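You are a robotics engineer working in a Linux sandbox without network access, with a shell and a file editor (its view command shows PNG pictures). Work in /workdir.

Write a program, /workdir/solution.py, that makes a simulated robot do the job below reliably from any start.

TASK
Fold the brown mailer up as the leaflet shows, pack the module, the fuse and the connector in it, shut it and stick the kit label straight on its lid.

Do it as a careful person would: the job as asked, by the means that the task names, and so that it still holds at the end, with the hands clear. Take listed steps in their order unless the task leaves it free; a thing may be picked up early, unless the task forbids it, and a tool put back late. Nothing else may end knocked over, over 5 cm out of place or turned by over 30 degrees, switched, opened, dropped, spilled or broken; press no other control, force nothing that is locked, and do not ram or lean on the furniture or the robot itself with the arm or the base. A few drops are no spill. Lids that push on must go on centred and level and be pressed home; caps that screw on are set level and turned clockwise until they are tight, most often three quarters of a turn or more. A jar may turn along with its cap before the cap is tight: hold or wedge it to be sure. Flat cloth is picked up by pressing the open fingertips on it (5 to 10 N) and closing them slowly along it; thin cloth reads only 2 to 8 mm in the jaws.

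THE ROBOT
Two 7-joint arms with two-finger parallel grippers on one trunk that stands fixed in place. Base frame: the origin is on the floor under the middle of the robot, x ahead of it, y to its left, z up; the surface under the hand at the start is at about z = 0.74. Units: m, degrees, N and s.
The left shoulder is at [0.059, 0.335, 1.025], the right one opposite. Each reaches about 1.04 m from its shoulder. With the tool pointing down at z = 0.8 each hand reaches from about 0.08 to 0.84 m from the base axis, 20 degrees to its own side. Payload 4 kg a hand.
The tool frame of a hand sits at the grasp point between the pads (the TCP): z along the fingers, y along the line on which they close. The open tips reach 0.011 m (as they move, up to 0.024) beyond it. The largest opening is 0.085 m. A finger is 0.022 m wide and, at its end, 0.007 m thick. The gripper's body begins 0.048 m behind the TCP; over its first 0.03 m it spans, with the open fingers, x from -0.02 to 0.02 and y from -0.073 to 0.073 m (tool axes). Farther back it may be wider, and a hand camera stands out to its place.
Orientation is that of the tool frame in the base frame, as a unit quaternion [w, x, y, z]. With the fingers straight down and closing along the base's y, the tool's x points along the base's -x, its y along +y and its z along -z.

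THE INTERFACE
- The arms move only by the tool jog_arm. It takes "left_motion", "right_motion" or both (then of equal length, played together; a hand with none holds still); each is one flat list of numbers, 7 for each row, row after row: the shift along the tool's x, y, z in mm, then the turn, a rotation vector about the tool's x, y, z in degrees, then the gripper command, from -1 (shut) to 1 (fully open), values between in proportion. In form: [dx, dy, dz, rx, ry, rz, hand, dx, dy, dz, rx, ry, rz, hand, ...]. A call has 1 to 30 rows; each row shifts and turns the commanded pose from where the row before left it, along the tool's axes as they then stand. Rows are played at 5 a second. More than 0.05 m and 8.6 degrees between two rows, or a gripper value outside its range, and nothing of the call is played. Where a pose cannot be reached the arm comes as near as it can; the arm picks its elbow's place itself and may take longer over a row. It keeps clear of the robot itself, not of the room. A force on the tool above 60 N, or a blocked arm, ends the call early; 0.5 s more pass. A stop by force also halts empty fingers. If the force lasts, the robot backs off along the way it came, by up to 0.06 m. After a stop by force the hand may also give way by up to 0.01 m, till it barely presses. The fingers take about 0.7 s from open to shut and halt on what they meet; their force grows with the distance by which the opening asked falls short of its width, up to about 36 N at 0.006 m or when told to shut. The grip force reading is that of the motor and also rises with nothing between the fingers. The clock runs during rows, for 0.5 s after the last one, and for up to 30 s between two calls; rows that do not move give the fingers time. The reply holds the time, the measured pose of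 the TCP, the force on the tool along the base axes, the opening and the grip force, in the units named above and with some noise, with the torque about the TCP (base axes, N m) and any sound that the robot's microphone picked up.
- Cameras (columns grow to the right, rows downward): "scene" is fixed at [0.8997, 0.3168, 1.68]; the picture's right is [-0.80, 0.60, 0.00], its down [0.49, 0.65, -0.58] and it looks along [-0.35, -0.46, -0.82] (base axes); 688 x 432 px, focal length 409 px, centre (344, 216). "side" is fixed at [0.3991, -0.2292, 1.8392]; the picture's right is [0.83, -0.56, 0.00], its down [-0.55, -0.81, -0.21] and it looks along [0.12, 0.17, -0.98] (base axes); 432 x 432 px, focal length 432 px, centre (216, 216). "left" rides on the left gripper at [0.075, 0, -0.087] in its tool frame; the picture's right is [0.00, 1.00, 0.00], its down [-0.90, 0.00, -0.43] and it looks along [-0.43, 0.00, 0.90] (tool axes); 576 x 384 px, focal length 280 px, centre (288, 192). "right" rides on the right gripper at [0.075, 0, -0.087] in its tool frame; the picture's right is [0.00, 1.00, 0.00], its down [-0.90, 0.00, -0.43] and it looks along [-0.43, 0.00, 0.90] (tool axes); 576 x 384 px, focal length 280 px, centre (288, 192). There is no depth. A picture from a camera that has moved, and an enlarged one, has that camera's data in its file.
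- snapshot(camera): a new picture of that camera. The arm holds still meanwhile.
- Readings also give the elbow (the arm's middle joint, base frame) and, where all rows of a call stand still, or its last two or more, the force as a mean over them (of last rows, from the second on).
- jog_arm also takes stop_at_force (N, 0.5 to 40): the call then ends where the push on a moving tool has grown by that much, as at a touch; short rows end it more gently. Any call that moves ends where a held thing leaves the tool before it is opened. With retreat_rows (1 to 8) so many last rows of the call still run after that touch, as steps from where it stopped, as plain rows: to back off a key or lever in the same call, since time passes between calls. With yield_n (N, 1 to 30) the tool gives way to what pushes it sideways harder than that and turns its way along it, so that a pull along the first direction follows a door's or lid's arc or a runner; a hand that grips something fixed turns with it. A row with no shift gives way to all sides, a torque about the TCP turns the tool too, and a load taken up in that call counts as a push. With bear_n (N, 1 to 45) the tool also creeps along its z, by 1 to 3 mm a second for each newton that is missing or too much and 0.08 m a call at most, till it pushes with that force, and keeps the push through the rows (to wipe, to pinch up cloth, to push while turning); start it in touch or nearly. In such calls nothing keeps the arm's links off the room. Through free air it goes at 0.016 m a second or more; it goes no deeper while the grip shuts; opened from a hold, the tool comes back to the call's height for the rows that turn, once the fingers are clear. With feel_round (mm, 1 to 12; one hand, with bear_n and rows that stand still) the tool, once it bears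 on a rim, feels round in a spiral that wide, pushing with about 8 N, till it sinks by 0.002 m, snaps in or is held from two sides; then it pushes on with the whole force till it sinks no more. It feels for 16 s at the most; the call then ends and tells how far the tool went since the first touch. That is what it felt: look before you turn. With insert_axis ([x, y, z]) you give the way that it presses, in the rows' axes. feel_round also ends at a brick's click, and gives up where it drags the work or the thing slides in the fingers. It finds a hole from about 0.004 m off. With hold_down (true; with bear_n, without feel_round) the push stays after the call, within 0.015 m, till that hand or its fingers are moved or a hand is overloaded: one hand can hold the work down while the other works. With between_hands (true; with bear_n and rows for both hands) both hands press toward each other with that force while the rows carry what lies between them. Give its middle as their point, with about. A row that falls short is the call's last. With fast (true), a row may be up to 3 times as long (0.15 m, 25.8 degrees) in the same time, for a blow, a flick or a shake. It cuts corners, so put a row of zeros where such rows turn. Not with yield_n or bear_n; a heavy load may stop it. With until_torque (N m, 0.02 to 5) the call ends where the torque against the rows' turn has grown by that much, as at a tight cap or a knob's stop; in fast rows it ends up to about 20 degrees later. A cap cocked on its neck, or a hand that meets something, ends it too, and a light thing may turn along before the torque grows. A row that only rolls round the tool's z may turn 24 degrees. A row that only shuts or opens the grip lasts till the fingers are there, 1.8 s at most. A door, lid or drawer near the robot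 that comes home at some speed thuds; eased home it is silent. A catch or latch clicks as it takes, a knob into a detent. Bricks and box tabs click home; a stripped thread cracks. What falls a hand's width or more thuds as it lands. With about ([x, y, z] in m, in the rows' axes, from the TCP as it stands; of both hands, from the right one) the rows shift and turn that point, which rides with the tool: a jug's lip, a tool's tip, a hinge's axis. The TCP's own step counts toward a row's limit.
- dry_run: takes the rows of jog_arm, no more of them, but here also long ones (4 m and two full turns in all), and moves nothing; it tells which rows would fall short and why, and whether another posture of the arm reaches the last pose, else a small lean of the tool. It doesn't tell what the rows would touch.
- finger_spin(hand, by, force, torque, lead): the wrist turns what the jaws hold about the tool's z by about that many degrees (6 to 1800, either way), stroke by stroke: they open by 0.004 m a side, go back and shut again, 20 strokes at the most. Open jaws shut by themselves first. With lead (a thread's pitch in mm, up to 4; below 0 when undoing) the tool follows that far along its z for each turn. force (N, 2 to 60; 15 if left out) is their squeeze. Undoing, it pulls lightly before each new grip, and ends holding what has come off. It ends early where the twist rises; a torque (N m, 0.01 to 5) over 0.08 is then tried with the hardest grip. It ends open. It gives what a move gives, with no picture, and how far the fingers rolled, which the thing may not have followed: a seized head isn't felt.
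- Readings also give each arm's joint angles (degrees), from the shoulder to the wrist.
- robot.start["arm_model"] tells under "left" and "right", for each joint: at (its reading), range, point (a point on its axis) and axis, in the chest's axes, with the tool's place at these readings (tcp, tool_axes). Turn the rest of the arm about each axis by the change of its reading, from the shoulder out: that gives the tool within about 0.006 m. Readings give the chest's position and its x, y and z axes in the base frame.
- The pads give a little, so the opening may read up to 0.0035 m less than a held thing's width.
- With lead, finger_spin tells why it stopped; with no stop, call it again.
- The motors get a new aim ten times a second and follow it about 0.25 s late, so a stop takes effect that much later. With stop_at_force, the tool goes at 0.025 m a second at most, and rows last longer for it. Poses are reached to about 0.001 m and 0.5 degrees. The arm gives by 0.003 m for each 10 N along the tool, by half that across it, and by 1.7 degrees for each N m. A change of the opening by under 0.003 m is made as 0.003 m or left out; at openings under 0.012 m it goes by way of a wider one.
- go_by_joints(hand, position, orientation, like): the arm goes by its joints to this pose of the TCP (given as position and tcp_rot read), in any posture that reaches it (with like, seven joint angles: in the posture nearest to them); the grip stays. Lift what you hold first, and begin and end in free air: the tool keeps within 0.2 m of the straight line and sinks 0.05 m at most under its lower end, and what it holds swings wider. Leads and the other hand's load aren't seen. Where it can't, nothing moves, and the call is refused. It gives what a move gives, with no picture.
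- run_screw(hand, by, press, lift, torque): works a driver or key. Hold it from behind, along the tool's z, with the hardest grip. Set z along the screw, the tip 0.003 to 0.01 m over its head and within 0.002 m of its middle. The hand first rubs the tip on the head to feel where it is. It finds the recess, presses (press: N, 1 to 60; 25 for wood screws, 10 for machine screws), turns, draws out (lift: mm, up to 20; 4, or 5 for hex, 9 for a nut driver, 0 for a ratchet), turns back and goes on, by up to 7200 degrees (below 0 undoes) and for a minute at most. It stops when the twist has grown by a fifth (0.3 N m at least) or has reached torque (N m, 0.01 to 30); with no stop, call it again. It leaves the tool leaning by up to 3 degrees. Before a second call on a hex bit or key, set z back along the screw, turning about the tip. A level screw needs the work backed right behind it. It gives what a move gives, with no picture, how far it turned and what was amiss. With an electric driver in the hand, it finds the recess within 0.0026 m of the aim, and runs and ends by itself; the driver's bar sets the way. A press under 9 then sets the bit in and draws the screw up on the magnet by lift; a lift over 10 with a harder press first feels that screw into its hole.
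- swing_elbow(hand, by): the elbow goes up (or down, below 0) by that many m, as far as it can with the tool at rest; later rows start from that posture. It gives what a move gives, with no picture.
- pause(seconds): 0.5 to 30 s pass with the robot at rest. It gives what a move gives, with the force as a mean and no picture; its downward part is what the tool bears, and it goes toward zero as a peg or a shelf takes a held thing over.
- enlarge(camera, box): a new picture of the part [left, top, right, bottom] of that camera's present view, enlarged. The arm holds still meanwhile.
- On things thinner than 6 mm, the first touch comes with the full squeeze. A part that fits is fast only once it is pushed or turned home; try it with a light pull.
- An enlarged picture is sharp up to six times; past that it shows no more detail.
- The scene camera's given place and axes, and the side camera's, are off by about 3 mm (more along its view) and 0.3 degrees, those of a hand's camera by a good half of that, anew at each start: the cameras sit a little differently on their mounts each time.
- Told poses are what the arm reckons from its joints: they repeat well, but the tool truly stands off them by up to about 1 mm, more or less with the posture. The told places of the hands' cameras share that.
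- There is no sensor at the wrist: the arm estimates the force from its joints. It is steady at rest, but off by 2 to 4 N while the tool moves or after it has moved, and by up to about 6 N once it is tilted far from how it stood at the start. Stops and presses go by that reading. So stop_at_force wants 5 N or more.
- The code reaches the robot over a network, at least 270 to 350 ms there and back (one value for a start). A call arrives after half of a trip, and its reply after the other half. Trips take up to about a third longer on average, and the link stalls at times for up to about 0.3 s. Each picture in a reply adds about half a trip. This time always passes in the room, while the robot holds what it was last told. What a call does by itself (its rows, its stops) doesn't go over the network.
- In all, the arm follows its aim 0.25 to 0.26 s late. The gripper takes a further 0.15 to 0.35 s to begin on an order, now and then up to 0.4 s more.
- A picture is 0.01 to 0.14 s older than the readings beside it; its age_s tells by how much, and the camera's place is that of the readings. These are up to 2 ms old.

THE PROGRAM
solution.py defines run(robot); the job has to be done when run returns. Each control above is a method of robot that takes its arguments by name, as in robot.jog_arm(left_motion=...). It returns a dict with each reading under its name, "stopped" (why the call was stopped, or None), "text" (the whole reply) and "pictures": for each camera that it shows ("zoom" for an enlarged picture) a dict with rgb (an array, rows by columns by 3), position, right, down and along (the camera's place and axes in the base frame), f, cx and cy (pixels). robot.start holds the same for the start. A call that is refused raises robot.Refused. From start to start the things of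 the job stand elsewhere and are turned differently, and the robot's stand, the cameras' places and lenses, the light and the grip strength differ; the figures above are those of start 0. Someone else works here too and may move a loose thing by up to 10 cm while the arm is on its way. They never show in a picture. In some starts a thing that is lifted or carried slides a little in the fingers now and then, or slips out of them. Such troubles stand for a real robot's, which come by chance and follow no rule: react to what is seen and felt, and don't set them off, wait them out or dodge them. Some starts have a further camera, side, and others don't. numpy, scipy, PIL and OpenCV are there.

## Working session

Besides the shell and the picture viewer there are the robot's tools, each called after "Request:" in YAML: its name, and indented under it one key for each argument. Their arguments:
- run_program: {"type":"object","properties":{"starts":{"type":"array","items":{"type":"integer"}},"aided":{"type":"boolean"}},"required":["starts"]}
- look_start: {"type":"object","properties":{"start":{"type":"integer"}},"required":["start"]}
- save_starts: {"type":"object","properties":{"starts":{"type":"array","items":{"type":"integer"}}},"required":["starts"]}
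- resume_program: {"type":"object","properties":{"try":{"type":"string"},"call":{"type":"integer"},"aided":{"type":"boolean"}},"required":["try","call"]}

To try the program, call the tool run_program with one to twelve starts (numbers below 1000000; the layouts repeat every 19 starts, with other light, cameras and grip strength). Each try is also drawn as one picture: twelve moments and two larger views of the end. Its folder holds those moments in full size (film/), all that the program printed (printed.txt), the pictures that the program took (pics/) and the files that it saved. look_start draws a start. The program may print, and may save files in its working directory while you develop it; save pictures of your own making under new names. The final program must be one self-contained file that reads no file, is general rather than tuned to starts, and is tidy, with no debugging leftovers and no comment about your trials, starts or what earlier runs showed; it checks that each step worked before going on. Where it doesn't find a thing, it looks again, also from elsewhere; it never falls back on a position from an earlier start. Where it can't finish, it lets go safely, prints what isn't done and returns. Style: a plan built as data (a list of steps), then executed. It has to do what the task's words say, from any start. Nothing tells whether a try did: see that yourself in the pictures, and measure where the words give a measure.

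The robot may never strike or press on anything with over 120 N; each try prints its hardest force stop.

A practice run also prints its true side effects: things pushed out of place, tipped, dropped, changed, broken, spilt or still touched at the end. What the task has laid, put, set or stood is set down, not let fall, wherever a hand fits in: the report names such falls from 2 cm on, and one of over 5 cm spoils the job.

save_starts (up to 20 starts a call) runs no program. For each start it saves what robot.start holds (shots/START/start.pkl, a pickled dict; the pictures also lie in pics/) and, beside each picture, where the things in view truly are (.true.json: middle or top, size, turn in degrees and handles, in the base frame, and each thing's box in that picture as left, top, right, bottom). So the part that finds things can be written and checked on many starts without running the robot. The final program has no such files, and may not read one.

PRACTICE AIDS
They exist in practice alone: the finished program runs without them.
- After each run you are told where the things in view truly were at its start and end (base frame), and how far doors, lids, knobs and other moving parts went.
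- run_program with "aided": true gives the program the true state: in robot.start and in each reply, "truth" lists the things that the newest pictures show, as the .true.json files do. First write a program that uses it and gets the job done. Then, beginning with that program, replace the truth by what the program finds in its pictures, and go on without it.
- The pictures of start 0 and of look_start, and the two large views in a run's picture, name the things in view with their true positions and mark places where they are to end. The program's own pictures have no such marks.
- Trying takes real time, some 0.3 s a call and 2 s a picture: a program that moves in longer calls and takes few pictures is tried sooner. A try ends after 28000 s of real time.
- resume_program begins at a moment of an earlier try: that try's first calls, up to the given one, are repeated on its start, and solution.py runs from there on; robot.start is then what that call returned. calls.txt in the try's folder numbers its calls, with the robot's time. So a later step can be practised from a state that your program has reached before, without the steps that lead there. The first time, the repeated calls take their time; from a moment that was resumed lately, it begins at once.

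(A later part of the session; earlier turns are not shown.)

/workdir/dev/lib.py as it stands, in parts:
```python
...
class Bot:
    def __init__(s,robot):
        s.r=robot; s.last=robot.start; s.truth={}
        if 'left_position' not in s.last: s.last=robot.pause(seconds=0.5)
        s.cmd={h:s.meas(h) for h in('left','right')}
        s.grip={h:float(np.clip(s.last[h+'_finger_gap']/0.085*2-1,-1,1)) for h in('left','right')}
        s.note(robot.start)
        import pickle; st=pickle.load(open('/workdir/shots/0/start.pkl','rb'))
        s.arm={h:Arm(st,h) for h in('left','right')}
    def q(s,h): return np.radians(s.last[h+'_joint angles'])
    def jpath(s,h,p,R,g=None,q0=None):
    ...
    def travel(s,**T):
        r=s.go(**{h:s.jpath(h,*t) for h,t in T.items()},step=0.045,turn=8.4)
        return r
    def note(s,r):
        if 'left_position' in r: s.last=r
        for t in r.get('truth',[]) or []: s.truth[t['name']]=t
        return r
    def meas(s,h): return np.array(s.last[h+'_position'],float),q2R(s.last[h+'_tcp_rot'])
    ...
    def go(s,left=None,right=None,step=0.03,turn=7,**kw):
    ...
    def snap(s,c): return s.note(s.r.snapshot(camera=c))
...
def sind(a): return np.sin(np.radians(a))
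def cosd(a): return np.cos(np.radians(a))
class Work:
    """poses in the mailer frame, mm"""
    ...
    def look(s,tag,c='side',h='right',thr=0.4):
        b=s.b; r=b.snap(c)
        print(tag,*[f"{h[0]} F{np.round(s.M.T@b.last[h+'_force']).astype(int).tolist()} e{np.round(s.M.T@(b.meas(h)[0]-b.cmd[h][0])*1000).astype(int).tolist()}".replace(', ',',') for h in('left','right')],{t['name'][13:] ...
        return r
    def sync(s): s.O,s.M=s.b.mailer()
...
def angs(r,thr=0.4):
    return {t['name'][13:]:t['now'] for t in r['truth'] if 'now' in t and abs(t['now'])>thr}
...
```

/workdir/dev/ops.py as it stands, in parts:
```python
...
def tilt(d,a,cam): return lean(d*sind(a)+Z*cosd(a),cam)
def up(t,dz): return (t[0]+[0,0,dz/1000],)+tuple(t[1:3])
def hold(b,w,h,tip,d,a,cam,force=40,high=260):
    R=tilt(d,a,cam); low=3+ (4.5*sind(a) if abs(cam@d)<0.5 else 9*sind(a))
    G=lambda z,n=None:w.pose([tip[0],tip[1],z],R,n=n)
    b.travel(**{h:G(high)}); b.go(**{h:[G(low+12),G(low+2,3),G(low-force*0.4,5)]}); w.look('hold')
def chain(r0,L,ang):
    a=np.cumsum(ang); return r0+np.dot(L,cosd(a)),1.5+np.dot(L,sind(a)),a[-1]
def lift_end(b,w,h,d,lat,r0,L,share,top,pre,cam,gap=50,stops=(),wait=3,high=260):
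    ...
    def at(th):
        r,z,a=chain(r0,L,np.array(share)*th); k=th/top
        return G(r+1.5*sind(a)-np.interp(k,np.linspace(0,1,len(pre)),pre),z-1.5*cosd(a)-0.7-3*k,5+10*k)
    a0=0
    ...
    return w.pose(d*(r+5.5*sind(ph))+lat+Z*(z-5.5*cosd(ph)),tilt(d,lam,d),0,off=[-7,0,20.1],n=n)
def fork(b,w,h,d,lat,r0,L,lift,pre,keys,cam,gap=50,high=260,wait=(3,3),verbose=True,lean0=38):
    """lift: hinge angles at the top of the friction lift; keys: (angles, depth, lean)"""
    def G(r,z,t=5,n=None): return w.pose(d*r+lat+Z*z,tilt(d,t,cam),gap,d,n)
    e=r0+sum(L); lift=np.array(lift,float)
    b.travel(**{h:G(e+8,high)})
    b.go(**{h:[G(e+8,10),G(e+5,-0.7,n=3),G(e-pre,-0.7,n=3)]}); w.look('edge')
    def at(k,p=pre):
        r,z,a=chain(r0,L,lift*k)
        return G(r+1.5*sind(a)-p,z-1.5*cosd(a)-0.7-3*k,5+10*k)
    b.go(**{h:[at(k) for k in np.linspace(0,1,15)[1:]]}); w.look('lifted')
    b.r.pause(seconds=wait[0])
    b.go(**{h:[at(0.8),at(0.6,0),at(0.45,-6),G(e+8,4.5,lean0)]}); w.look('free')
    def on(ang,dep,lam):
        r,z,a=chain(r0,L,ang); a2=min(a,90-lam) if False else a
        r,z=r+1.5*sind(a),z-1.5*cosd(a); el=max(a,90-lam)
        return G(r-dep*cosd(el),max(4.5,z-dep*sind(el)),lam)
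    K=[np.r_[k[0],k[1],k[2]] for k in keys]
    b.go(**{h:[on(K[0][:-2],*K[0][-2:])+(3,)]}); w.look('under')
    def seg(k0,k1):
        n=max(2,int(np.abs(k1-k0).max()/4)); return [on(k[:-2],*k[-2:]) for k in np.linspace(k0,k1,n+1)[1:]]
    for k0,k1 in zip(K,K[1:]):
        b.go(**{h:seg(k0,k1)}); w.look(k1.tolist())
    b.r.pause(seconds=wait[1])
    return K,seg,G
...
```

Request:
resume_program:
  try: "runs/020_start12"
  call: 9
  aided: true

```text
start 12: the program ran to its end; ended at 113 s after 40 calls; force stops 0; side effects: bx box is still touched; picture: runs/032_start12/film.png
truly, at the start (base frame, m): brown mailer middle [0.342, 0.019, 0.741], turned -81.0 degrees; module middle [0.39, 0.364, 0.749], turned -174.0 degrees; brown mailer inside top [0.346, 0.02, 0.743], turned -81.0 degrees; fuse middle [0.551, 0.325, 0.75], turned 159.0 degrees; connector middle [0.47, 0.302, 0.751], turned -73.0 degrees; kit label middle [0.293, -0.362, 0.815], turned -51.0 degrees; brown mailer right outer wall middle [0.361, -0.099, 0.741], turned to -0.0 degrees (shut 90.0, open 0.0); brown mailer right back ear middle [0.443, -0.078, 0.741], turned to 0.0 degrees (shut 90.0, open 0.0); brown mailer back wall middle [0.427, 0.033, 0.741], turned to -0.0 degrees (shut 90.0, open 0.0); brown mailer right wall top middle [0.366, -0.131, 0.741], turned to 0.0 degrees (shut 90.0, open 0.0); brown mailer right front ear middle [0.277, -0.105, 0.741], turned to -0.0 degrees (shut 90.0, open 0.0); brown mailer front wall middle [0.258, 0.006, 0.741], turned to 0.0 degrees (shut 90.0, open 0.0); brown mailer right inner wall middle [0.371, -0.162, 0.741], turned to 0.0 degrees (shut 90.0, open 0.0); masking tape middle [0.797, 0.385, 0.752], turned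 -82.0 degrees; brown mailer right lid wing middle [0.526, -0.053, 0.741], turned to 0.0 degrees (shut 90.0, open 0.0); brown mailer lid middle [0.509, 0.046, 0.741], turned to -0.0 degrees (shut 90.0, open 0.0)
truly, at the end (base frame, m): brown mailer middle [0.417, 0.08, 0.741], turned -179.0 degrees; module middle [0.39, 0.364, 0.749], turned -174.0 degrees; brown mailer inside top [0.418, 0.076, 0.743], turned -179.0 degrees; fuse middle [0.551, 0.325, 0.75], turned 159.0 degrees; connector middle [0.47, 0.302, 0.751], turned -73.0 degrees; kit label middle [0.293, -0.362, 0.815], turned -51.0 degrees; brown mailer front wall middle [0.416, 0.166, 0.742], turned to 0.1 degrees (shut 90.0, open 0.0); brown mailer back wall middle [0.418, 0.019, 0.77], turned to 80.8 degrees (shut 90.0, open 0.0); brown mailer lid middle [0.419, 0.009, 0.853], turned to 3.0 degrees (shut 90.0, open 0.0); brown mailer right front ear middle [0.304, 0.163, 0.742], turned to 0.0 degrees (shut 90.0, open 0.0); brown mailer left front ear middle [0.528, 0.166, 0.742], turned to 0.0 degrees (shut 90.0, open 0.0); brown mailer right outer wall middle [0.298, 0.079, 0.742], turned to 0.0 degrees (shut 90.0, open 0.0); brown mailer left outer wall middle [0.537, 0.082, 0.742], turned to 0.0 degrees (shut 90.0, open 0.0); brown mailer left lid wing middle [0.519, 0.01, 0.854], turned to 0.0 degrees (shut 90.0, open 0.0); brown mailer right lid wing middle [0.318, 0.007, 0.854], turned to 0.0 degrees (shut 90.0, open 0.0); brown mailer left back ear middle [0.531, 0.021, 0.769], turned to -1.0 degrees (shut 90.0, open 0.0)
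truly, parts that move: brown mailer right outer wall turns from 90 (shut) to 0 (open) degrees: -0 at the start, -0 to -0 on the way, 0 at the end; brown mailer right back ear turns from 90 (shut) to 0 (open) degrees: 0 at the start, -9.3 to 0.1 on the way, -9.3 at the end; brown mailer back wall turns from 90 (shut) to 0 (open) degrees: -0 at the start, -0 to 139.3 on the way, 80.8 at the end; brown mailer right wall top turns from 90 (shut) to 0 (open) degrees: 0 at the start, 0 to 0.1 on the way, 0.1 at the end; brown mailer right front ear turns from 90 (shut) to 0 (open) degrees: -0 at the start, -0 to -0 on the way, 0 at the end; brown mailer front wall turns from 90 (shut) to 0 (open) degrees: 0 at the start, 0 to 0.1 on the way, 0.1 at the end; brown mailer right inner wall turns from 90 (shut) to 0 (open) degrees: 0 at the start, 0 to 0 on the way, 0 at the end; brown mailer right lid wing turns from 90 (shut) to 0 (open) degrees: 0 at the start, 0 to 0.1 on the way, 0 at the end
hold l F[4,-5,42] e[0,-1,16] r F[-2,1,1] e[1,0,-1] {} ([0.417, 0.08], -179.0, 0)
edge l F[4,-6,42] e[0,0,16] r F[-1,9,6] e[-1,4,1] {} ([0.417, 0.08], -179.0, 0)
lifted l F[3,-6,41] e[0,0,16] r F[-1,9,4] e[0,4,0] {'tuck flap': 8.2, 'lid': 28.7, 'back wall': 3.2} ([0.417, 0.08], -179.0, 0)
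free l F[4,-6,42] e[0,0,16] r F[-3,1,0] e[0,0,-1] {'tuck flap': 1.2, 'lid': 11.9} ([0.417, 0.08], -179.0, 0)
under l F[3,-5,42] e[0,0,16] r F[-3,3,0] e[0,-1,0] {'tuck flap': 1.2, 'lid': 11.9} ([0.417, 0.08], -179.0, 0)
[8, 20, 2, 22, 45] l F[3,-5,42] e[0,0,16] r F[-2,4,0] e[0,0,-1] {'tuck flap': 1.4, 'lid': 21.3, 'back wall': 7.0} ([0.417, 0.08], -179.0, 0)
[30, 27, 2, 22, 20] l F[3,-5,41] e[0,0,16] r F[-1,4,1] e[0,0,0] {'tuck flap': 3.8, 'lid': 35.2, 'back wall': 23.1} ([0.417, 0.08], -179.0, 0)
[50, 27, 2, 22, 5] l F[3,-5,41] e[0,0,16] r F[-1,2,2] e[1,0,0] {'tuck flap': 3.7, 'lid': 39.9, 'back wall': 39.6} ([0.417, 0.08], -179.0, 0)
[100, 27, 2, 22, 0] l F[3,-5,41] e[0,0,16] r F[-3,1,2] e[1,0,0] {'tuck flap': 3.4, 'back wall': 90.1, 'lid': 39.6} ([0.417, 0.08], -179.0, 0)
free l F[2,-4,41] e[0,0,16] r F[-1,1,2] e[0,-1,0] {'tuck flap': 1.5, 'back wall': 46.9, 'lid': 19.8} ([0.417, 0.08], -179.0, 0)
under l F[2,-4,41] e[0,0,16] r F[-2,2,1] e[0,0,-1] {'back wall': 48.6, 'lid': 19.8} ([0.417, 0.08], -179.0, 0)
90 l F[2,-4,41] e[0,0,16] r F[-2,5,-1] e[-1,1,-1] {'back wall': 91.5, 'lid': 19.4} ([0.417, 0.08], -179.0, 0)
120 l F[2,-4,41] e[0,0,16] r F[-2,5,1] e[-1,1,0] {'back wall': 120.0, 'lid': 19.4, 'tuck flap': 1.4} ([0.417, 0.08], -179.0, 0)
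142 l F[1,-4,41] e[0,0,16] r F[0,16,12] e[-1,6,4] {'back wall': 138.2, 'lid': -4.8, 'left back ear': -6.4, 'right back ear': -6.4, 'tuck flap': 1.4} ([0.417, 0.08], -179.0, 0)
held l F[1,-4,41] e[0,0,16] r F[0,16,12] e[-1,6,4] {'back wall': 139.3, 'lid': -6.5, 'left back ear': -9.3, 'right back ear': -9.3, 'tuck flap': 1.4} ([0.417, 0.08], -179.0, 0)
free l F[2,-4,41] e[0,0,16] r F[-2,2,1] e[0,-1,-1] {'back wall': 80.8, 'lid': 3.0, 'left back ear': -1.0} ([0.417, 0.08], -179.0, 0)
```

```bash
cd /workdir; tail -3 runs/032_start12/calls.txt; python3 - <<'E'
s=open('dev/ops.py').read()
s=s.replace("""r,z,a=chain(r0,L,ang); a2=min(a,90-lam) if False else a
        r,z=r+1.5*sind(a),z-1.5*cosd(a); el=max(a,90-lam)""","""r,z,a=chain(r0,L,ang)
        r,z=r+1.5*sind(a),z-1.5*cosd(a); el=max(a,90-lam)""")
open('dev/ops.py','w').write(s)
E
cat > solution.py <<'E'
import sys; sys.path.insert(0,'/workdir/dev')
from ops import *
def run(robot):
    b=Bot(robot)
    w=Work(b); P=w.pose
    b.go(left=[up(b.cmd['left']+(None,),150)],right=[(b.cmd['right'][0]+[0,-0.08,0.2],None)])
    b.go(left=[(b.cmd['left'][0]+[0,0.15,0.05],None)])
    hold(b,w,'right',(50,10),X,15,-Y,42); w.sync()
    keys=[((18,),12,38),((45,),12,20),((90,),12,5),((110,),12,15),((141,),12,40)]
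    K,seg,G=fork(b,w,'left',-Y,-42*X,56.5,[57.1],(40,),6,keys,-X,wait=(3,6)); w.look('held'); b.snap('scene')
    b.go(left=seg(K[4],K[3])+seg(K[3],np.array([70,12,10]))); 
    b.go(left=[up(b.cmd['left']+(None,),100)]); w.look('free')
E
```

```text
47 108.5 s snapshot
48 112.7 s jog_arm
49 113.0 s snapshot
```

Request:
resume_program:
  try: "runs/032_start12"
  call: 48
  aided: true

```text
start 12: the program ran to its end; ended at 178 s after 29 calls; force stops 0; side effects: bx box is still touched; picture: runs/033_start12/film.png
truly, at the start (base frame, m): brown mailer middle [0.342, 0.019, 0.741], turned -81.0 degrees; module middle [0.39, 0.364, 0.749], turned -174.0 degrees; brown mailer inside top [0.346, 0.02, 0.743], turned -81.0 degrees; fuse middle [0.551, 0.325, 0.75], turned 159.0 degrees; connector middle [0.47, 0.302, 0.751], turned -73.0 degrees; kit label middle [0.293, -0.362, 0.815], turned -51.0 degrees; brown mailer right outer wall middle [0.361, -0.099, 0.741], turned to -0.0 degrees (shut 90.0, open 0.0); brown mailer right back ear middle [0.443, -0.078, 0.741], turned to 0.0 degrees (shut 90.0, open 0.0); brown mailer back wall middle [0.427, 0.033, 0.741], turned to -0.0 degrees (shut 90.0, open 0.0); brown mailer right wall top middle [0.366, -0.131, 0.741], turned to 0.0 degrees (shut 90.0, open 0.0); brown mailer right front ear middle [0.277, -0.105, 0.741], turned to -0.0 degrees (shut 90.0, open 0.0); brown mailer front wall middle [0.258, 0.006, 0.741], turned to 0.0 degrees (shut 90.0, open 0.0); brown mailer right inner wall middle [0.371, -0.162, 0.741], turned to 0.0 degrees (shut 90.0, open 0.0); masking tape middle [0.797, 0.385, 0.752], turned -82.0 degrees; brown mailer right lid wing middle [0.526, -0.053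, 0.741], turned to 0.0 degrees (shut 90.0, open 0.0); brown mailer lid middle [0.509, 0.046, 0.741], turned to -0.0 degrees (shut 90.0, open 0.0)
truly, at the end (base frame, m): brown mailer middle [0.419, 0.081, 0.741], turned 179.0 degrees; module middle [0.39, 0.364, 0.749], turned -174.0 degrees; brown mailer inside top [0.419, 0.077, 0.743], turned 179.0 degrees; fuse middle [0.551, 0.325, 0.75], turned 159.0 degrees; connector middle [0.47, 0.302, 0.751], turned -73.0 degrees; kit label middle [0.293, -0.362, 0.815], turned -51.0 degrees; brown mailer right outer wall middle [0.299, 0.082, 0.742], turned to 0.1 degrees (shut 90.0, open 0.0); brown mailer right back ear middle [0.306, 0.02, 0.769], turned to -0.9 degrees (shut 90.0, open 0.0); brown mailer back wall middle [0.419, 0.019, 0.77], turned to 80.1 degrees (shut 90.0, open 0.0); brown mailer right wall top middle [0.267, 0.082, 0.742], turned to 0.1 degrees (shut 90.0, open 0.0); brown mailer right front ear middle [0.308, 0.166, 0.742], turned to 0.0 degrees (shut 90.0, open 0.0); brown mailer front wall middle [0.42, 0.166, 0.742], turned to 0.0 degrees (shut 90.0, open 0.0); brown mailer right lid wing middle [0.318, 0.01, 0.854], turned to 0.0 degrees (shut 90.0, open 0.0); brown mailer lid middle [0.418, 0.009, 0.853], turned to 4.0 degrees (shut 90.0, open 0.0); brown mailer right inner wall middle [0.235, 0.083, 0.742], turned to -0.0 degrees (shut 90.0, open 0.0); brown mailer left lid wing middle [0.519, 0.008, 0.854], turned to 0.0 degrees (shut 90.0, open 0.0)
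truly, parts that move: brown mailer right outer wall turns from 90 (shut) to 0 (open) degrees: -0 at the start, -0 to 0.1 on the way, 0.1 at the end; brown mailer right back ear turns from 90 (shut) to 0 (open) degrees: 0 at the start, -9.3 to 0.1 on the way, -0.9 at the end; brown mailer back wall turns from 90 (shut) to 0 (open) degrees: -0 at the start, -0 to 139.3 on the way, 80.1 at the end; brown mailer right wall top turns from 90 (shut) to 0 (open) degrees: 0 at the start, 0 to 0.1 on the way, 0.1 at the end; brown mailer right front ear turns from 90 (shut) to 0 (open) degrees: -0 at the start, -0 to -0 on the way, 0 at the end; brown mailer front wall turns from 90 (shut) to 0 (open) degrees: 0 at the start, 0 to 0.1 on the way, 0 at the end; brown mailer right inner wall turns from 90 (shut) to 0 (open) degrees: 0 at the start, 0 to 0 on the way, -0 at the end; brown mailer right lid wing turns from 90 (shut) to 0 (open) degrees: 0 at the start, 0 to 0.1 on the way, 0 at the end
hold l F[-1,0,0] e[-1,2,-13] r F[5,10,34] e[1,2,15] {'right back ear': -1.0, 'back wall': 80.9, 'lid': 4.1, 'left back ear': -1.0} ([0.417, 0.081], -179.0, 0)
edge l F[7,-16,35] e[-1,-10,-2] r F[4,9,33] e[0,1,15] {'right back ear': -1.0, 'back wall': 80.9, 'lid': 4.0} ([0.418, 0.082], -179.0, 0)
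lifted l F[0,-1,1] e[-1,-1,-16] r F[4,9,35] e[0,1,15] {'right back ear': -0.9, 'back wall': 80.1, 'lid': 4.0} ([0.418, 0.08], 180.0, 0)
free l F[-2,-2,4] e[-1,-2,-14] r F[4,9,34] e[-1,1,15] {'right back ear': -0.9, 'back wall': 80.1, 'lid': 4.0} ([0.419, 0.08], 180.0, 0)
under l F[-2,-4,4] e[-1,-3,-15] r F[3,8,34] e[-1,1,15] {'right back ear': -0.9, 'back wall': 80.1, 'lid': 4.0} ([0.419, 0.08], 180.0, 0)
[45, 12, 20] l F[-2,0,1] e[0,-1,-16] r F[3,8,34] e[-1,1,15] {'right back ear': -0.9, 'back wall': 80.1, 'lid': 4.0} ([0.419, 0.08], 180.0, 0)
[90, 12, 5] l F[1,0,0] e[-1,0,-16] r F[3,8,33] e[-1,1,15] {'right back ear': -0.9, 'back wall': 80.1, 'lid': 4.0} ([0.419, 0.08], 180.0, 0)
[110, 12, 15] l F[-1,-1,0] e[0,1,-15] r F[3,8,33] e[-1,1,15] {'right back ear': -0.9, 'back wall': 80.1, 'left back ear': -0.9} ([0.419, 0.081], 180.0, 0)
[141, 12, 40] l F[-1,0,1] e[0,0,-17] r F[3,8,33] e[-1,1,15] {'right back ear': -0.9, 'back wall': 80.1, 'left back ear': -0.9} ([0.419, 0.081], 180.0, 0)
held l F[-1,0,1] e[0,0,-17] r F[3,8,33] e[-1,1,15] {'right back ear': -0.9, 'back wall': 80.1, 'left back ear': -0.9} ([0.419, 0.081], 179.0, 0)
free l F[0,-1,-1] e[-1,2,-16] r F[3,7,33] e[-1,0,15] {'right back ear': -0.9, 'back wall': 80.1, 'lid': 4.0} ([0.419, 0.081], 179.0, 0)
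```

```bash
cd /workdir; mkdir -p tmp/cmd; python3 - <<'E'
s=open('dev/lib.py').read()
s=s.replace("""        s.note(robot.start)
""","""        s.note(robot.start)
        import os,pickle
        if os.path.exists(s.key()): s.cmd,s.grip=pickle.load(open(s.key(),'rb')); print('commanded poses restored')
""")
s=s.replace("""            i+=30
        return r
""","""            i+=30
        import pickle; pickle.dump((s.cmd,s.grip),open(s.key(),'wb'))
        return r
    def key(s): return '/workdir/tmp/cmd/'+'_'.join(str(x) for x in list(s.last['left_position'])+list(s.last['right_position'])+[s.last['time_s']])
    def resync(s): s.cmd={h:s.meas(h) for h in s.cmd}
""")
open('dev/lib.py','w').write(s)
s=open('solution.py').read()
s=s.replace("    hold(b,w,'right'","    b.resync()\n    hold(b,w,'right'")
open('solution.py','w').write(s)
E
```

```text
(no output)
```

Request:
resume_program:
  try: "runs/032_start12"
  call: 48
  aided: true

```text
start 12: the program ran to its end; ended at 176 s after 29 calls; force stops 0; side effects: bx box is still touched; picture: runs/034_start12/film.png
truly, at the start (base frame, m): brown mailer middle [0.342, 0.019, 0.741], turned -81.0 degrees; module middle [0.39, 0.364, 0.749], turned -174.0 degrees; brown mailer inside top [0.346, 0.02, 0.743], turned -81.0 degrees; fuse middle [0.551, 0.325, 0.75], turned 159.0 degrees; connector middle [0.47, 0.302, 0.751], turned -73.0 degrees; kit label middle [0.293, -0.362, 0.815], turned -51.0 degrees; brown mailer right outer wall middle [0.361, -0.099, 0.741], turned to -0.0 degrees (shut 90.0, open 0.0); brown mailer right back ear middle [0.443, -0.078, 0.741], turned to 0.0 degrees (shut 90.0, open 0.0); brown mailer back wall middle [0.427, 0.033, 0.741], turned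 to -0.0 degrees (shut 90.0, open 0.0); brown mailer right wall top middle [0.366, -0.131, 0.741], turned to 0.0 degrees (shut 90.0, open 0.0); brown mailer right front ear middle [0.277, -0.105, 0.741], turned to -0.0 degrees (shut 90.0, open 0.0); brown mailer front wall middle [0.258, 0.006, 0.741], turned to 0.0 degrees (shut 90.0, open 0.0); brown mailer right inner wall middle [0.371, -0.162, 0.741], turned to 0.0 degrees (shut 90.0, open 0.0); masking tape middle [0.797, 0.385, 0.752], turned -82.0 degrees; brown mailer right lid wing middle [0.526, -0.053, 0.741], turned to 0.0 degrees (shut 90.0, open 0.0); brown mailer lid middle [0.509, 0.046, 0.741], turned to -0.0 degrees (shut 90.0, open 0.0)
truly, at the end (base frame, m): brown mailer middle [0.419, 0.082, 0.741], turned -179.0 degrees; module middle [0.39, 0.364, 0.749], turned -174.0 degrees; brown mailer inside top [0.419, 0.078, 0.743], turned -179.0 degrees; fuse middle [0.551, 0.325, 0.75], turned 159.0 degrees; connector middle [0.47, 0.302, 0.751], turned -73.0 degrees; kit label middle [0.293, -0.362, 0.815], turned -51.0 degrees; brown mailer right outer wall middle [0.299, 0.081, 0.742], turned to 0.1 degrees (shut 90.0, open 0.0); brown mailer right back ear middle [0.307, 0.019, 0.769], turned to -0.9 degrees (shut 90.0, open 0.0); brown mailer back wall middle [0.419, 0.021, 0.77], turned to 80.7 degrees (shut 90.0, open 0.0); brown mailer right wall top middle [0.266, 0.08, 0.742], turned to 0.1 degrees (shut 90.0, open 0.0); brown mailer right front ear middle [0.305, 0.165, 0.742], turned to 0.0 degrees (shut 90.0, open 0.0); brown mailer front wall middle [0.418, 0.167, 0.742], turned to 0.0 degrees (shut 90.0, open 0.0); brown mailer right lid wing middle [0.319, 0.01, 0.854], turned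 to 0.0 degrees (shut 90.0, open 0.0); brown mailer lid middle [0.419, 0.011, 0.853], turned to 3.8 degrees (shut 90.0, open 0.0); brown mailer right inner wall middle [0.235, 0.08, 0.742], turned to -0.0 degrees (shut 90.0, open 0.0); brown mailer tuck flap middle [0.42, 0.004, 0.933], turned to 1.3 degrees (shut 90.0, open 0.0)
truly, parts that move: brown mailer right outer wall turns from 90 (shut) to 0 (open) degrees: -0 at the start, -0 to 0.1 on the way, 0.1 at the end; brown mailer right back ear turns from 90 (shut) to 0 (open) degrees: 0 at the start, -1 to 0 on the way, -0.9 at the end; brown mailer back wall turns from 90 (shut) to 0 (open) degrees: -0 at the start, -0 to 81 on the way, 80.7 at the end; brown mailer right wall top turns from 90 (shut) to 0 (open) degrees: 0 at the start, 0 to 0.1 on the way, 0.1 at the end; brown mailer right front ear turns from 90 (shut) to 0 (open) degrees: -0 at the start, -0 to -0 on the way, 0 at the end; brown mailer front wall turns from 90 (shut) to 0 (open) degrees: 0 at the start, 0 to 0.1 on the way, 0 at the end; brown mailer right inner wall turns from 90 (shut) to 0 (open) degrees: 0 at the start, 0 to 0 on the way, -0 at the end; brown mailer right lid wing turns from 90 (shut) to 0 (open) degrees: 0 at the start, 0 to 0 on the way, 0 at the end
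hold l F[0,-1,0] e[0,1,0] r F[4,8,30] e[0,0,15] {'right back ear': -1.0, 'back wall': 80.8, 'lid': 3.8, 'left back ear': -1.0} ([0.418, 0.081], -179.0, 0)
edge l F[0,-7,5] e[0,-5,0] r F[3,7,30] e[0,-1,15] {'right back ear': -1.0, 'back wall': 80.8, 'lid': 3.8} ([0.418, 0.081], -179.0, 0)
lifted l F[-1,0,0] e[0,0,-1] r F[3,7,30] e[0,-1,15] {'right back ear': -0.9, 'back wall': 80.8, 'lid': 3.8} ([0.418, 0.081], -179.0, 0)
free l F[0,0,1] e[0,0,0] r F[3,7,29] e[0,-1,15] {'right back ear': -0.9, 'back wall': 80.8, 'lid': 3.8} ([0.418, 0.081], -179.0, 0)
under l F[0,-2,-1] e[0,0,0] r F[3,6,29] e[0,-1,15] {'right back ear': -0.9, 'back wall': 80.8, 'lid': 3.8} ([0.418, 0.081], -179.0, 0)
[45, 12, 20] l F[0,-2,0] e[1,0,-1] r F[3,7,30] e[0,-1,15] {'right back ear': -0.9, 'back wall': 80.8, 'lid': 3.8} ([0.418, 0.081], -179.0, 0)
[90, 12, 5] l F[0,1,1] e[0,0,0] r F[2,6,28] e[-1,-1,15] {'right back ear': -0.9, 'back wall': 80.8, 'lid': 3.8} ([0.418, 0.082], -179.0, 0)
[110, 12, 15] l F[0,-1,1] e[1,0,-1] r F[2,6,29] e[-1,-1,15] {'right back ear': -0.9, 'back wall': 80.8, 'lid': 3.8} ([0.418, 0.082], -179.0, 0)
[141, 12, 40] l F[0,-1,0] e[1,0,-1] r F[3,6,29] e[-1,-1,15] {'right back ear': -0.9, 'back wall': 80.8, 'lid': 3.8, 'left back ear': -0.9} ([0.418, 0.082], -179.0, 0)
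held l F[0,-1,0] e[1,0,-1] r F[3,6,29] e[-1,-1,15] {'right back ear': -0.9, 'back wall': 80.8, 'lid': 3.8, 'left back ear': -0.9} ([0.419, 0.082], -179.0, 0)
free l F[0,0,0] e[1,0,0] r F[2,5,28] e[-1,-2,15] {'right back ear': -0.9, 'back wall': 80.7, 'lid': 3.8, 'tuck flap': 1.3} ([0.419, 0.082], -179.0, 0)
```

```bash
cd /workdir; head -30 runs/034_start12/calls.txt | tail -0; sed -n '49,58p' runs/034_start12/calls.txt; python3 - <<'E'
s=open('dev/ops.py').read()
s=s.replace("""b.go(**{h:[G(low+12),G(low+2,3),G(low-force*0.4,5)]}); w.look('hold')""","""b.go(**{h:[G(low+12),G(low+2,3),G(low-10,4)]}); press(b,h,force); w.look('hold')
def press(b,h,force):
    f=b.last[h+'_force'][2]; e=(b.meas(h)[0]-b.cmd[h][0])[2]*1000
    b.go(**{h:[up(b.cmd[h]+(None,),-np.clip(e*(force/max(f,5)-1),-10,16))+(4,)]})""")
s=s.replace("wait=(3,3),verbose=True,lean0=38):","wait=(3,3),stops=(),lean0=38):")
s=s.replace("""    b.go(**{h:[at(k) for k in np.linspace(0,1,15)[1:]]}); w.look('lifted')
""","""    for k0,k1 in zip((0,)+stops,stops+(1,)):
        b.go(**{h:[at(k) for k in np.linspace(k0,k1,max(3,int(15*(k1-k0))))[1:]]}); a=angs(w.look(f'lifted {k1}'))
""")
s=s.replace("z-1.5*cosd(a)-0.7-3*k,5+10*k)","z-1.5*cosd(a)-0.7-p*sind(a)*0.7,5+5*k)").replace("G(r+1.5*sind(a)-p,","G(r+1.5*sind(a)-p*cosd(a),")
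open('dev/ops.py','w').write(s)
E
cat > solution.py <<'E'
import sys; sys.path.insert(0,'/workdir/dev')
from ops import *
def run(robot):
    b=Bot(robot)
    w=Work(b); P=w.pose
    press(b,'right',48)
    keys=[((15,),12,38),((45,),12,20),((90,),12,5),((110,),12,15),((141,),12,40)]
    K,seg,G=fork(b,w,'left',-Y,-42*X,56.5,[57.1],(35,),10,keys,-X,wait=(3,6),stops=(0.08,0.2,0.4,0.7)); w.look('held'); b.snap('scene')
    b.go(left=seg(K[4],K[3])+seg(K[3],np.array([70,12,10]))); 
    b.go(left=[up(b.cmd['left']+(None,),100)]); w.look('free')
E
```

```text
49 115.1 s jog_arm
50 117.2 s jog_arm
51 122.8 s jog_arm
52 127.1 s jog_arm
53 127.5 s snapshot
54 131.8 s jog_arm
55 135.7 s jog_arm
56 136.0 s snapshot
57 139.9 s jog_arm
58 140.2 s snapshot
```

Request:
resume_program:
  try: "runs/034_start12"
  call: 52
  aided: true

```text
start 12: the program ran to its end; ended at 183 s after 33 calls; force stops 0; side effects: bx box is still touched; picture: runs/035_start12/film.png
truly, at the start (base frame, m): brown mailer middle [0.342, 0.019, 0.741], turned -81.0 degrees; module middle [0.39, 0.364, 0.749], turned -174.0 degrees; brown mailer inside top [0.346, 0.02, 0.743], turned -81.0 degrees; fuse middle [0.551, 0.325, 0.75], turned 159.0 degrees; connector middle [0.47, 0.302, 0.751], turned -73.0 degrees; kit label middle [0.293, -0.362, 0.815], turned -51.0 degrees; brown mailer right outer wall middle [0.361, -0.099, 0.741], turned to -0.0 degrees (shut 90.0, open 0.0); brown mailer right back ear middle [0.443, -0.078, 0.741], turned to 0.0 degrees (shut 90.0, open 0.0); brown mailer back wall middle [0.427, 0.033, 0.741], turned to -0.0 degrees (shut 90.0, open 0.0); brown mailer right wall top middle [0.366, -0.131, 0.741], turned to 0.0 degrees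 (shut 90.0, open 0.0); brown mailer right front ear middle [0.277, -0.105, 0.741], turned to -0.0 degrees (shut 90.0, open 0.0); brown mailer front wall middle [0.258, 0.006, 0.741], turned to 0.0 degrees (shut 90.0, open 0.0); brown mailer right inner wall middle [0.371, -0.162, 0.741], turned to 0.0 degrees (shut 90.0, open 0.0); masking tape middle [0.797, 0.385, 0.752], turned -82.0 degrees; brown mailer right lid wing middle [0.526, -0.053, 0.741], turned to 0.0 degrees (shut 90.0, open 0.0); brown mailer lid middle [0.509, 0.046, 0.741], turned to -0.0 degrees (shut 90.0, open 0.0)
truly, at the end (base frame, m): brown mailer middle [0.419, 0.081, 0.741], turned -180.0 degrees; module middle [0.39, 0.364, 0.749], turned -174.0 degrees; brown mailer inside top [0.419, 0.077, 0.743], turned -180.0 degrees; fuse middle [0.551, 0.325, 0.75], turned 159.0 degrees; connector middle [0.47, 0.302, 0.751], turned -73.0 degrees; kit label middle [0.293, -0.362, 0.815], turned -51.0 degrees; brown mailer right outer wall middle [0.299, 0.081, 0.742], turned to 0.1 degrees (shut 90.0, open 0.0); brown mailer right back ear middle [0.307, 0.02, 0.769], turned to -0.9 degrees (shut 90.0, open 0.0); brown mailer back wall middle [0.419, 0.02, 0.77], turned to 80.7 degrees (shut 90.0, open 0.0); brown mailer right wall top middle [0.267, 0.081, 0.742], turned to 0.1 degrees (shut 90.0, open 0.0); brown mailer right front ear middle [0.306, 0.165, 0.742], turned to 0.0 degrees (shut 90.0, open 0.0); brown mailer front wall middle [0.419, 0.166, 0.742], turned to 0.0 degrees (shut 90.0, open 0.0); brown mailer right lid wing middle [0.318, 0.01, 0.854], turned to 0.0 degrees (shut 90.0, open 0.0); brown mailer lid middle [0.419, 0.01, 0.853], turned to 3.8 degrees (shut 90.0, open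 0.0); brown mailer right inner wall middle [0.235, 0.081, 0.742], turned to -0.0 degrees (shut 90.0, open 0.0); brown mailer tuck flap middle [0.419, 0.003, 0.933], turned to 1.3 degrees (shut 90.0, open 0.0)
truly, parts that move: brown mailer right outer wall turns from 90 (shut) to 0 (open) degrees: -0 at the start, -0 to 0.1 on the way, 0.1 at the end; brown mailer right back ear turns from 90 (shut) to 0 (open) degrees: 0 at the start, -1 to 0 on the way, -0.9 at the end; brown mailer back wall turns from 90 (shut) to 0 (open) degrees: -0 at the start, -0 to 81 on the way, 80.7 at the end; brown mailer right wall top turns from 90 (shut) to 0 (open) degrees: 0 at the start, 0 to 0.1 on the way, 0.1 at the end; brown mailer right front ear turns from 90 (shut) to 0 (open) degrees: -0 at the start, -0 to -0 on the way, 0 at the end; brown mailer front wall turns from 90 (shut) to 0 (open) degrees: 0 at the start, 0 to 9.4 on the way, 0 at the end; brown mailer right inner wall turns from 90 (shut) to 0 (open) degrees: 0 at the start, 0 to 0 on the way, -0 at the end; brown mailer right lid wing turns from 90 (shut) to 0 (open) degrees: 0 at the start, 0 to 0 on the way, 0 at the end
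edge l F[-1,-10,3] e[-1,-8,0] r F[3,7,30] e[0,0,0] {'right back ear': -1.0, 'back wall': 80.8, 'lid': 3.8} ([0.418, 0.081], -179.0, 0)
lifted 0.08 l F[-2,-10,-1] e[-2,-7,-2] r F[3,8,30] e[0,0,0] {'right back ear': -0.9, 'back wall': 80.8, 'lid': 3.8} ([0.418, 0.081], -179.0, 0)
lifted 0.2 l F[-3,-10,-1] e[-2,-7,-2] r F[3,8,30] e[-1,0,0] {'front wall': 3.7, 'right back ear': -0.9, 'back wall': 80.8, 'lid': 3.8} ([0.418, 0.08], -180.0, 0)
lifted 0.4 l F[-3,-8,0] e[-2,-7,-3] r F[3,7,30] e[-1,0,0] {'front wall': 9.4, 'right back ear': -0.9, 'back wall': 80.8, 'lid': 3.8} ([0.418, 0.08], -180.0, 0)
lifted 0.7 l F[0,0,0] e[-1,-1,-1] r F[3,7,29] e[-1,0,0] {'right back ear': -0.9, 'back wall': 80.8, 'lid': 3.8} ([0.418, 0.08], -180.0, 0)
lifted 1 l F[0,0,1] e[0,-1,-1] r F[3,7,29] e[-1,0,0] {'right back ear': -0.9, 'back wall': 80.8, 'lid': 3.8} ([0.418, 0.08], -180.0, 0)
free l F[-2,-1,1] e[-1,0,0] r F[3,7,29] e[-1,0,0] {'right back ear': -0.9, 'back wall': 80.8, 'lid': 3.8} ([0.419, 0.081], -180.0, 0)
under l F[-2,-4,4] e[-2,-2,1] r F[2,7,29] e[-1,-1,0] {'right back ear': -0.9, 'back wall': 80.8, 'lid': 3.8} ([0.419, 0.081], -180.0, 0)
[45, 12, 20] l F[0,-1,1] e[-1,-1,-1] r F[2,7,29] e[-1,-1,0] {'right back ear': -0.9, 'back wall': 80.8, 'lid': 3.8} ([0.419, 0.081], -180.0, 0)
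[90, 12, 5] l F[0,-1,1] e[-1,-1,0] r F[2,6,29] e[-1,-1,0] {'right back ear': -0.9, 'back wall': 80.8, 'lid': 3.8} ([0.419, 0.081], -180.0, 0)
[110, 12, 15] l F[0,0,1] e[-1,0,-1] r F[2,6,29] e[-1,-1,0] {'right back ear': -0.9, 'back wall': 80.8, 'lid': 3.8} ([0.419, 0.081], -180.0, 0)
[141, 12, 40] l F[0,-1,0] e[-1,-1,-1] r F[2,7,29] e[-1,-1,0] {'right back ear': -0.9, 'back wall': 80.7, 'lid': 3.8, 'left back ear': -0.9} ([0.419, 0.081], -180.0, 0)
held l F[0,-1,0] e[-1,-1,-1] r F[2,7,29] e[-1,-1,0] {'right back ear': -0.9, 'back wall': 80.7, 'lid': 3.8, 'left back ear': -0.9} ([0.419, 0.081], -180.0, 0)
free l F[-1,-1,-1] e[0,-1,1] r F[1,6,28] e[-1,-1,0] {'right back ear': -0.9, 'back wall': 80.7, 'lid': 3.8, 'tuck flap': 1.3} ([0.419, 0.081], -180.0, 0)
```

```bash
cd /workdir; ls tmp/cmd | head -20; ls tmp/cmd | wc -l; ls runs/035_start12; head -3 runs/035_start12/printed.txt | cut -c1-100; cat runs/021_start12/solution.py runs/021_start12/printed.txt
```

```text
0.4167_0.122_0.8959_0.4202_-0.1543_0.9938_115.1
0.4176_0.2707_0.9492_0.361_0.0694_0.7659_127.1
0.4176_0.2708_0.9489_0.361_0.0694_0.7658_128.8
0.4179_0.2713_0.9493_0.4202_-0.1544_0.9931_117.2
0.4183_0.2709_0.9488_0.3614_0.0697_1.025_122.8
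0.4576_0.159_0.7963_0.3614_0.0701_0.7658_152.1
0.4581_0.1809_1.0216_0.3611_0.0696_0.7659_131.8
0.4581_0.1962_0.7757_0.3613_0.0699_0.7658_147.5
0.4583_0.136_0.9074_0.362_0.0708_0.7659_175.1
0.4584_0.1785_0.7795_0.3613_0.07_0.7658_149.5
0.4586_0.1584_0.7983_0.3614_0.0699_0.7659_139.9
0.4587_0.1052_0.8096_0.3615_0.0703_0.7658_158.0
0.4588_0.1357_0.8065_0.3619_0.0707_0.7659_173.4
0.4588_0.171_0.7623_0.3612_0.0698_0.7659_135.7
0.4589_0.098_0.8015_0.3617_0.0704_0.7659_160.8
0.4591_0.1369_0.9081_0.3622_0.0707_0.7657_182.1
0.4591_0.1579_0.7921_0.3617_0.0697_0.7658_146.2
0.4591_0.1805_1.0222_0.3612_0.0696_0.7658_133.0
0.4592_0.1968_0.7757_0.3619_0.0699_0.7658_153.0
0.4595_0.1603_0.7968_0.362_0.0701_0.7658_157.9
31
calls.txt
film
film.png
pics
printed.txt
solution.py
edge l F[-1,-10,3] e[-1,-8,0] r F[3,7,30] e[0,0,0] {'right back ear': -1.0, 'back wall': 80.8, 'lid'
lifted 0.08 l F[-2,-10,-1] e[-2,-7,-2] r F[3,8,30] e[0,0,0] {'right back ear': -0.9, 'back wall': 80
lifted 0.2 l F[-3,-10,-1] e[-2,-7,-2] r F[3,8,30] e[-1,0,0] {'front wall': 3.7, 'right back ear': -0
import sys; sys.path.insert(0,'/workdir/dev')
from lib import *
def run(robot):
    b=Bot(robot)
    w=Work(b); P=w.pose
    Rr=lambda t:lean([0,-sind(t),cosd(t)],[-1,0,0])
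    F=lambda y,z,t=5,n=None:P([40,y,z],Rr(t),50,[0,-1,0],n)
    b.travel(left=F(-122,100))
    for pre in(7,10,13):
        b.go(left=[F(-122,10),F(-120,-1,n=3),F(-113.6+pre,-1,n=6)]); w.look(f'edge {pre}',h='left')
        a0=0
        for a1 in(5,10,16):
            b.go(left=[F(-56.5-57*cosd(a)+pre,-1+57*sind(a)) for a in np.linspace(a0,a1,4)[1:]]); r=w.look(f'  {a1}',h='left'); a0=a1
        b.go(left=[F(-125,16)]); w.look('  free',h='left')
edge 7 F [ -0.4 -10.8   5.2] e [ 0.5 -6.   0.4] {} ([0.418, 0.081], -179.0, 0)
  5 F [ -1.2 -11.4   0.5] e [ 0.6 -6.2 -1.2] {'front wall': 2.9} ([0.418, 0.081], -179.0, 0)
  10 F [ -1.2 -10.9  -0.4] e [ 0.6 -6.6 -2.1] {'front wall': 7.1} ([0.418, 0.081], -179.0, 0)
  16 F [ -1.4 -10.2  -1.7] e [ 0.6 -6.8 -2.3] {'front wall': 12.7} ([0.418, 0.081], -179.0, 0)
  free F [ 0.3  0.4 -0.2] e [-0.7 -0.9 -0.9] {} ([0.418, 0.081], -179.0, 0)
edge 10 F [ -2.  -12.7   5.3] e [-0.8 -8.5  0.4] {} ([0.418, 0.081], -179.0, 0)
  5 F [ -2.2 -12.9   0.4] e [-0.7 -8.5 -1.8] {'front wall': 2.9} ([0.418, 0.081], -179.0, 0)
  10 F [ -1.3 -11.5  -0.3] e [-0.4 -8.9 -2.4] {'front wall': 7.1} ([0.418, 0.081], -179.0, 0)
  16 F [ -2.2 -12.8  -0.1] e [-0.5 -9.  -2.5] {'front wall': 12.9} ([0.418, 0.081], -179.0, 0)
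  free F [ 0.1 -0.   2. ] e [-0.3 -0.7 -0.4] {} ([0.418, 0.081], -179.0, 0)
edge 13 F [ -0.4 -14.6   6.7] e [ -0.7 -10.5   0.1] {} ([0.418, 0.081], -179.0, 0)
  5 F [ -1.4 -14.6   0.7] e [ -0.5 -11.   -2.3] {'front wall': 2.4} ([0.418, 0.081], -179.0, 0)
  10 F [ -1.  -14.3   0.5] e [ -0.3 -11.   -2.7] {'front wall': 7.0} ([0.418, 0.08], -179.0, 0)
  16 F [ -0.3 -15.2   0.2] e [ -0.7 -10.7  -3.2] {'front wall': 13.0} ([0.418, 0.08], -178.0, 0)
  free F [ 0.5  0.6 -0.1] e [ 0.  -0.4 -0.5] {} ([0.419, 0.08], -178.0, 0)
```

```bash
cd /workdir; python3 - <<'E'
s=open('dev/lib.py').read()
s=s.replace("""        if os.path.exists(s.key()): s.cmd,s.grip=pickle.load(open(s.key(),'rb')); print('commanded poses restored')
""","""        k=np.array(s.key().split('/')[-1].split('_'),float); F=os.listdir('/workdir/tmp/cmd')
        D=[np.abs((np.array(f.split('_'),float)-k)*([1000]*6+[0.3])).max() for f in F]
        if k[-1]>1:
            if min(D)<1.5: s.cmd,s.grip=pickle.load(open('/workdir/tmp/cmd/'+F[int(np.argmin(D))],'rb'))
            else: print('commanded poses NOT restored',min(D),k)
""")
open('dev/lib.py','w').write(s)
E
cat > solution.py <<'E'
import sys; sys.path.insert(0,'/workdir/dev')
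from ops import *
def run(robot):
    b=Bot(robot)
    w=Work(b); P=w.pose
    press(b,'right',48)
    F=lambda r,z,t=5,n=None:P([-42,-r,z],tilt(-Y,t,-X),50,-Y,n)
    b.travel(left=F(122,260))
    for pre in(5,7,10,14):
        b.go(left=[F(122,10),F(120,-1,n=3),F(113.6-pre,-1,4,n=4)]); w.look(f'edge {pre}')
        a0=0
        for a1 in(12,18,24,34):
            b.go(left=[F(56.5+(57.1-pre)*cosd(a)+2.5*sind(a),1.5+(57.1-pre)*sind(a)-2.5*cosd(a),max(4-a,-12)) for a in np.linspace(a0,a1,4)[1:]]); a=angs(b.snap('side')).get('front wall',0); a0=a1
            print(a1,a,np.round(w.M.T@b.last['left_force'],1),np.round(w.M.T@(b.meas('left')[0]-b.cmd['left'][0])*1000,1))
            if a<3: break
        if a>15: robot.pause(seconds=3)
        b.go(left=[F(125,26)]); w.look('  free')
        if a>15: break
E
```

```text
(no output)
```

Request:
resume_program:
  try: "runs/034_start12"
  call: 52
  aided: true

```text
start 12: the program ran to its end; ended at 185 s after 43 calls; force stops 0; side effects: bx box is still touched; picture: runs/036_start12/film.png
truly, at the start (base frame, m): brown mailer middle [0.342, 0.019, 0.741], turned -81.0 degrees; module middle [0.39, 0.364, 0.749], turned -174.0 degrees; brown mailer inside top [0.346, 0.02, 0.743], turned -81.0 degrees; fuse middle [0.551, 0.325, 0.75], turned 159.0 degrees; connector middle [0.47, 0.302, 0.751], turned -73.0 degrees; kit label middle [0.293, -0.362, 0.815], turned -51.0 degrees; brown mailer right outer wall middle [0.361, -0.099, 0.741], turned to -0.0 degrees (shut 90.0, open 0.0); brown mailer right back ear middle [0.443, -0.078, 0.741], turned to 0.0 degrees (shut 90.0, open 0.0); brown mailer back wall middle [0.427, 0.033, 0.741], turned to -0.0 degrees (shut 90.0, open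 0.0); brown mailer right wall top middle [0.366, -0.131, 0.741], turned to 0.0 degrees (shut 90.0, open 0.0); brown mailer right front ear middle [0.277, -0.105, 0.741], turned to -0.0 degrees (shut 90.0, open 0.0); brown mailer front wall middle [0.258, 0.006, 0.741], turned to 0.0 degrees (shut 90.0, open 0.0); brown mailer right inner wall middle [0.371, -0.162, 0.741], turned to 0.0 degrees (shut 90.0, open 0.0); masking tape middle [0.797, 0.385, 0.752], turned -82.0 degrees; brown mailer right lid wing middle [0.526, -0.053, 0.741], turned to 0.0 degrees (shut 90.0, open 0.0); brown mailer lid middle [0.509, 0.046, 0.741], turned to -0.0 degrees (shut 90.0, open 0.0)
truly, at the end (base frame, m): brown mailer middle [0.421, 0.08, 0.741], turned 178.0 degrees; module middle [0.39, 0.364, 0.749], turned -174.0 degrees; brown mailer inside top [0.421, 0.076, 0.743], turned 178.0 degrees; fuse middle [0.551, 0.325, 0.75], turned 159.0 degrees; connector middle [0.47, 0.302, 0.751], turned -73.0 degrees; kit label middle [0.293, -0.362, 0.815], turned -51.0 degrees; brown mailer front wall middle [0.424, 0.165, 0.744], turned to 4.8 degrees (shut 90.0, open 0.0); brown mailer right outer wall middle [0.301, 0.083, 0.742], turned to 0.3 degrees (shut 90.0, open 0.0); brown mailer right back ear middle [0.307, 0.021, 0.769], turned to -0.9 degrees (shut 90.0, open 0.0); brown mailer back wall middle [0.42, 0.018, 0.77], turned to 79.3 degrees (shut 90.0, open 0.0); brown mailer left front ear middle [0.536, 0.161, 0.744], turned to 0.0 degrees (shut 90.0, open 0.0); brown mailer right wall top middle [0.269, 0.084, 0.742], turned to 0.1 degrees (shut 90.0, open 0.0); brown mailer right front ear middle [0.311, 0.167, 0.744], turned to 0.0 degrees (shut 90.0, open 0.0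); brown mailer right lid wing middle [0.319, 0.008, 0.854], turned to 0.0 degrees (shut 90.0, open 0.0); brown mailer lid middle [0.419, 0.006, 0.853], turned to 3.8 degrees (shut 90.0, open 0.0); brown mailer right inner wall middle [0.237, 0.085, 0.742], turned to -0.0 degrees (shut 90.0, open 0.0)
truly, parts that move: brown mailer right outer wall turns from 90 (shut) to 0 (open) degrees: -0 at the start, -0 to 0.3 on the way, 0.3 at the end; brown mailer right back ear turns from 90 (shut) to 0 (open) degrees: 0 at the start, -1 to 0 on the way, -0.9 at the end; brown mailer back wall turns from 90 (shut) to 0 (open) degrees: -0 at the start, -0 to 81 on the way, 79.3 at the end; brown mailer right wall top turns from 90 (shut) to 0 (open) degrees: 0 at the start, 0 to 0.1 on the way, 0.1 at the end; brown mailer right front ear turns from 90 (shut) to 0 (open) degrees: -0 at the start, -0 to -0 on the way, 0 at the end; brown mailer front wall turns from 90 (shut) to 0 (open) degrees: 0 at the start, 0 to 17.9 on the way, 4.8 at the end; brown mailer right inner wall turns from 90 (shut) to 0 (open) degrees: 0 at the start, 0 to 0 on the way, -0 at the end; brown mailer right lid wing turns from 90 (shut) to 0 (open) degrees: 0 at the start, 0 to 0 on the way, 0 at the end
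edge 5 l F[0,-6,5] e[-1,-4,1] r F[7,12,50] e[0,-1,24] {'right back ear': -1.0, 'back wall': 80.8, 'lid': 3.8} ([0.418, 0.081], -179.0, 0)
12 0 [-0.  -0.9  1.7] [-0.7 -0.7  0.1]
  free l F[0,0,1] e[1,0,-1] r F[7,12,49] e[-1,-1,24] {'right back ear': -0.9, 'back wall': 80.8, 'lid': 3.8} ([0.418, 0.082], -179.0, 0)
edge 7 l F[0,-7,8] e[-1,-7,1] r F[6,11,49] e[-1,-1,24] {'right back ear': -0.9, 'back wall': 80.8, 'lid': 3.8} ([0.418, 0.082], -179.0, 0)
12 10.4 [ 1.6 -8.2  7.5] [-1.  -6.3  1.1]
18 14.3 [ 0.6 -7.5  5.6] [-1.2 -6.6 -0.5]
STOPPED stopped in row 3 (left hand): the held thing left the tool; the comman [-0.3, 0.0, 0.7] [-0.2, -2.5, 4.6]
24 0 [-0.  -0.4 -0.2] [0.6 0.4 0.7]
  free l F[0,0,0] e[1,0,1] r F[8,12,53] e[-1,-2,24] {'right back ear': -0.9, 'back wall': 80.5, 'lid': 3.8} ([0.419, 0.082], -179.0, 0)
edge 10 l F[0,-13,2] e[0,-9,0] r F[8,12,52] e[-1,-2,24] {'right back ear': -0.9, 'back wall': 80.5, 'lid': 3.8} ([0.419, 0.082], -180.0, 0)
12 11.3 [  0.1 -14.1   4. ] [ 0.  -8.4  1.7]
18 15.3 [ -0.2 -14.6   2.5] [-0.1 -8.7  0.8]
STOPPED stopped in row 3 (left hand): the held thing left the tool; the comman [0.2, -0.4, 0.6] [-0.2, -3.5, 4.2]
24 2.8 [ 0.6 -0.  -0.1] [ 0.7 -0.8  0.2]
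  free l F[0,0,1] e[0,0,1] r F[7,13,54] e[-2,-2,24] {'front wall': 2.8, 'right back ear': -0.9, 'back wall': 80.0, 'lid': 3.8} ([0.42, 0.082], 180.0, 0)
edge 14 l F[-2,-17,4] e[0,-11,0] r F[7,12,53] e[-2,-2,24] {'front wall': 2.7, 'right back ear': -0.9, 'back wall': 80.0, 'lid': 3.8} ([0.42, 0.082], 180.0, 0)
12 13.7 [  0.4 -16.5   8.5] [ -0.8 -11.    2.2]
18 17.9 [ -0.6 -15.7   7.8] [ -1.  -10.9   1.8]
STOPPED stopped in row 3 (left hand): the held thing left the tool; the comman [-0.4, -0.1, 1.8] [-0.6, -2.3, 5.8]
24 4.8 [ 0.1 -0.4  0.4] [ 0.8 -0.4  0.7]
34 4.8 [-0.2 -1.1 -0.8] [ 0.5 -0.4  0.7]
  free l F[0,0,1] e[1,0,1] r F[7,12,52] e[-3,-2,24] {'front wall': 4.8, 'right back ear': -0.9, 'back wall': 79.3, 'lid': 3.8} ([0.421, 0.08], 178.0, 0)
```

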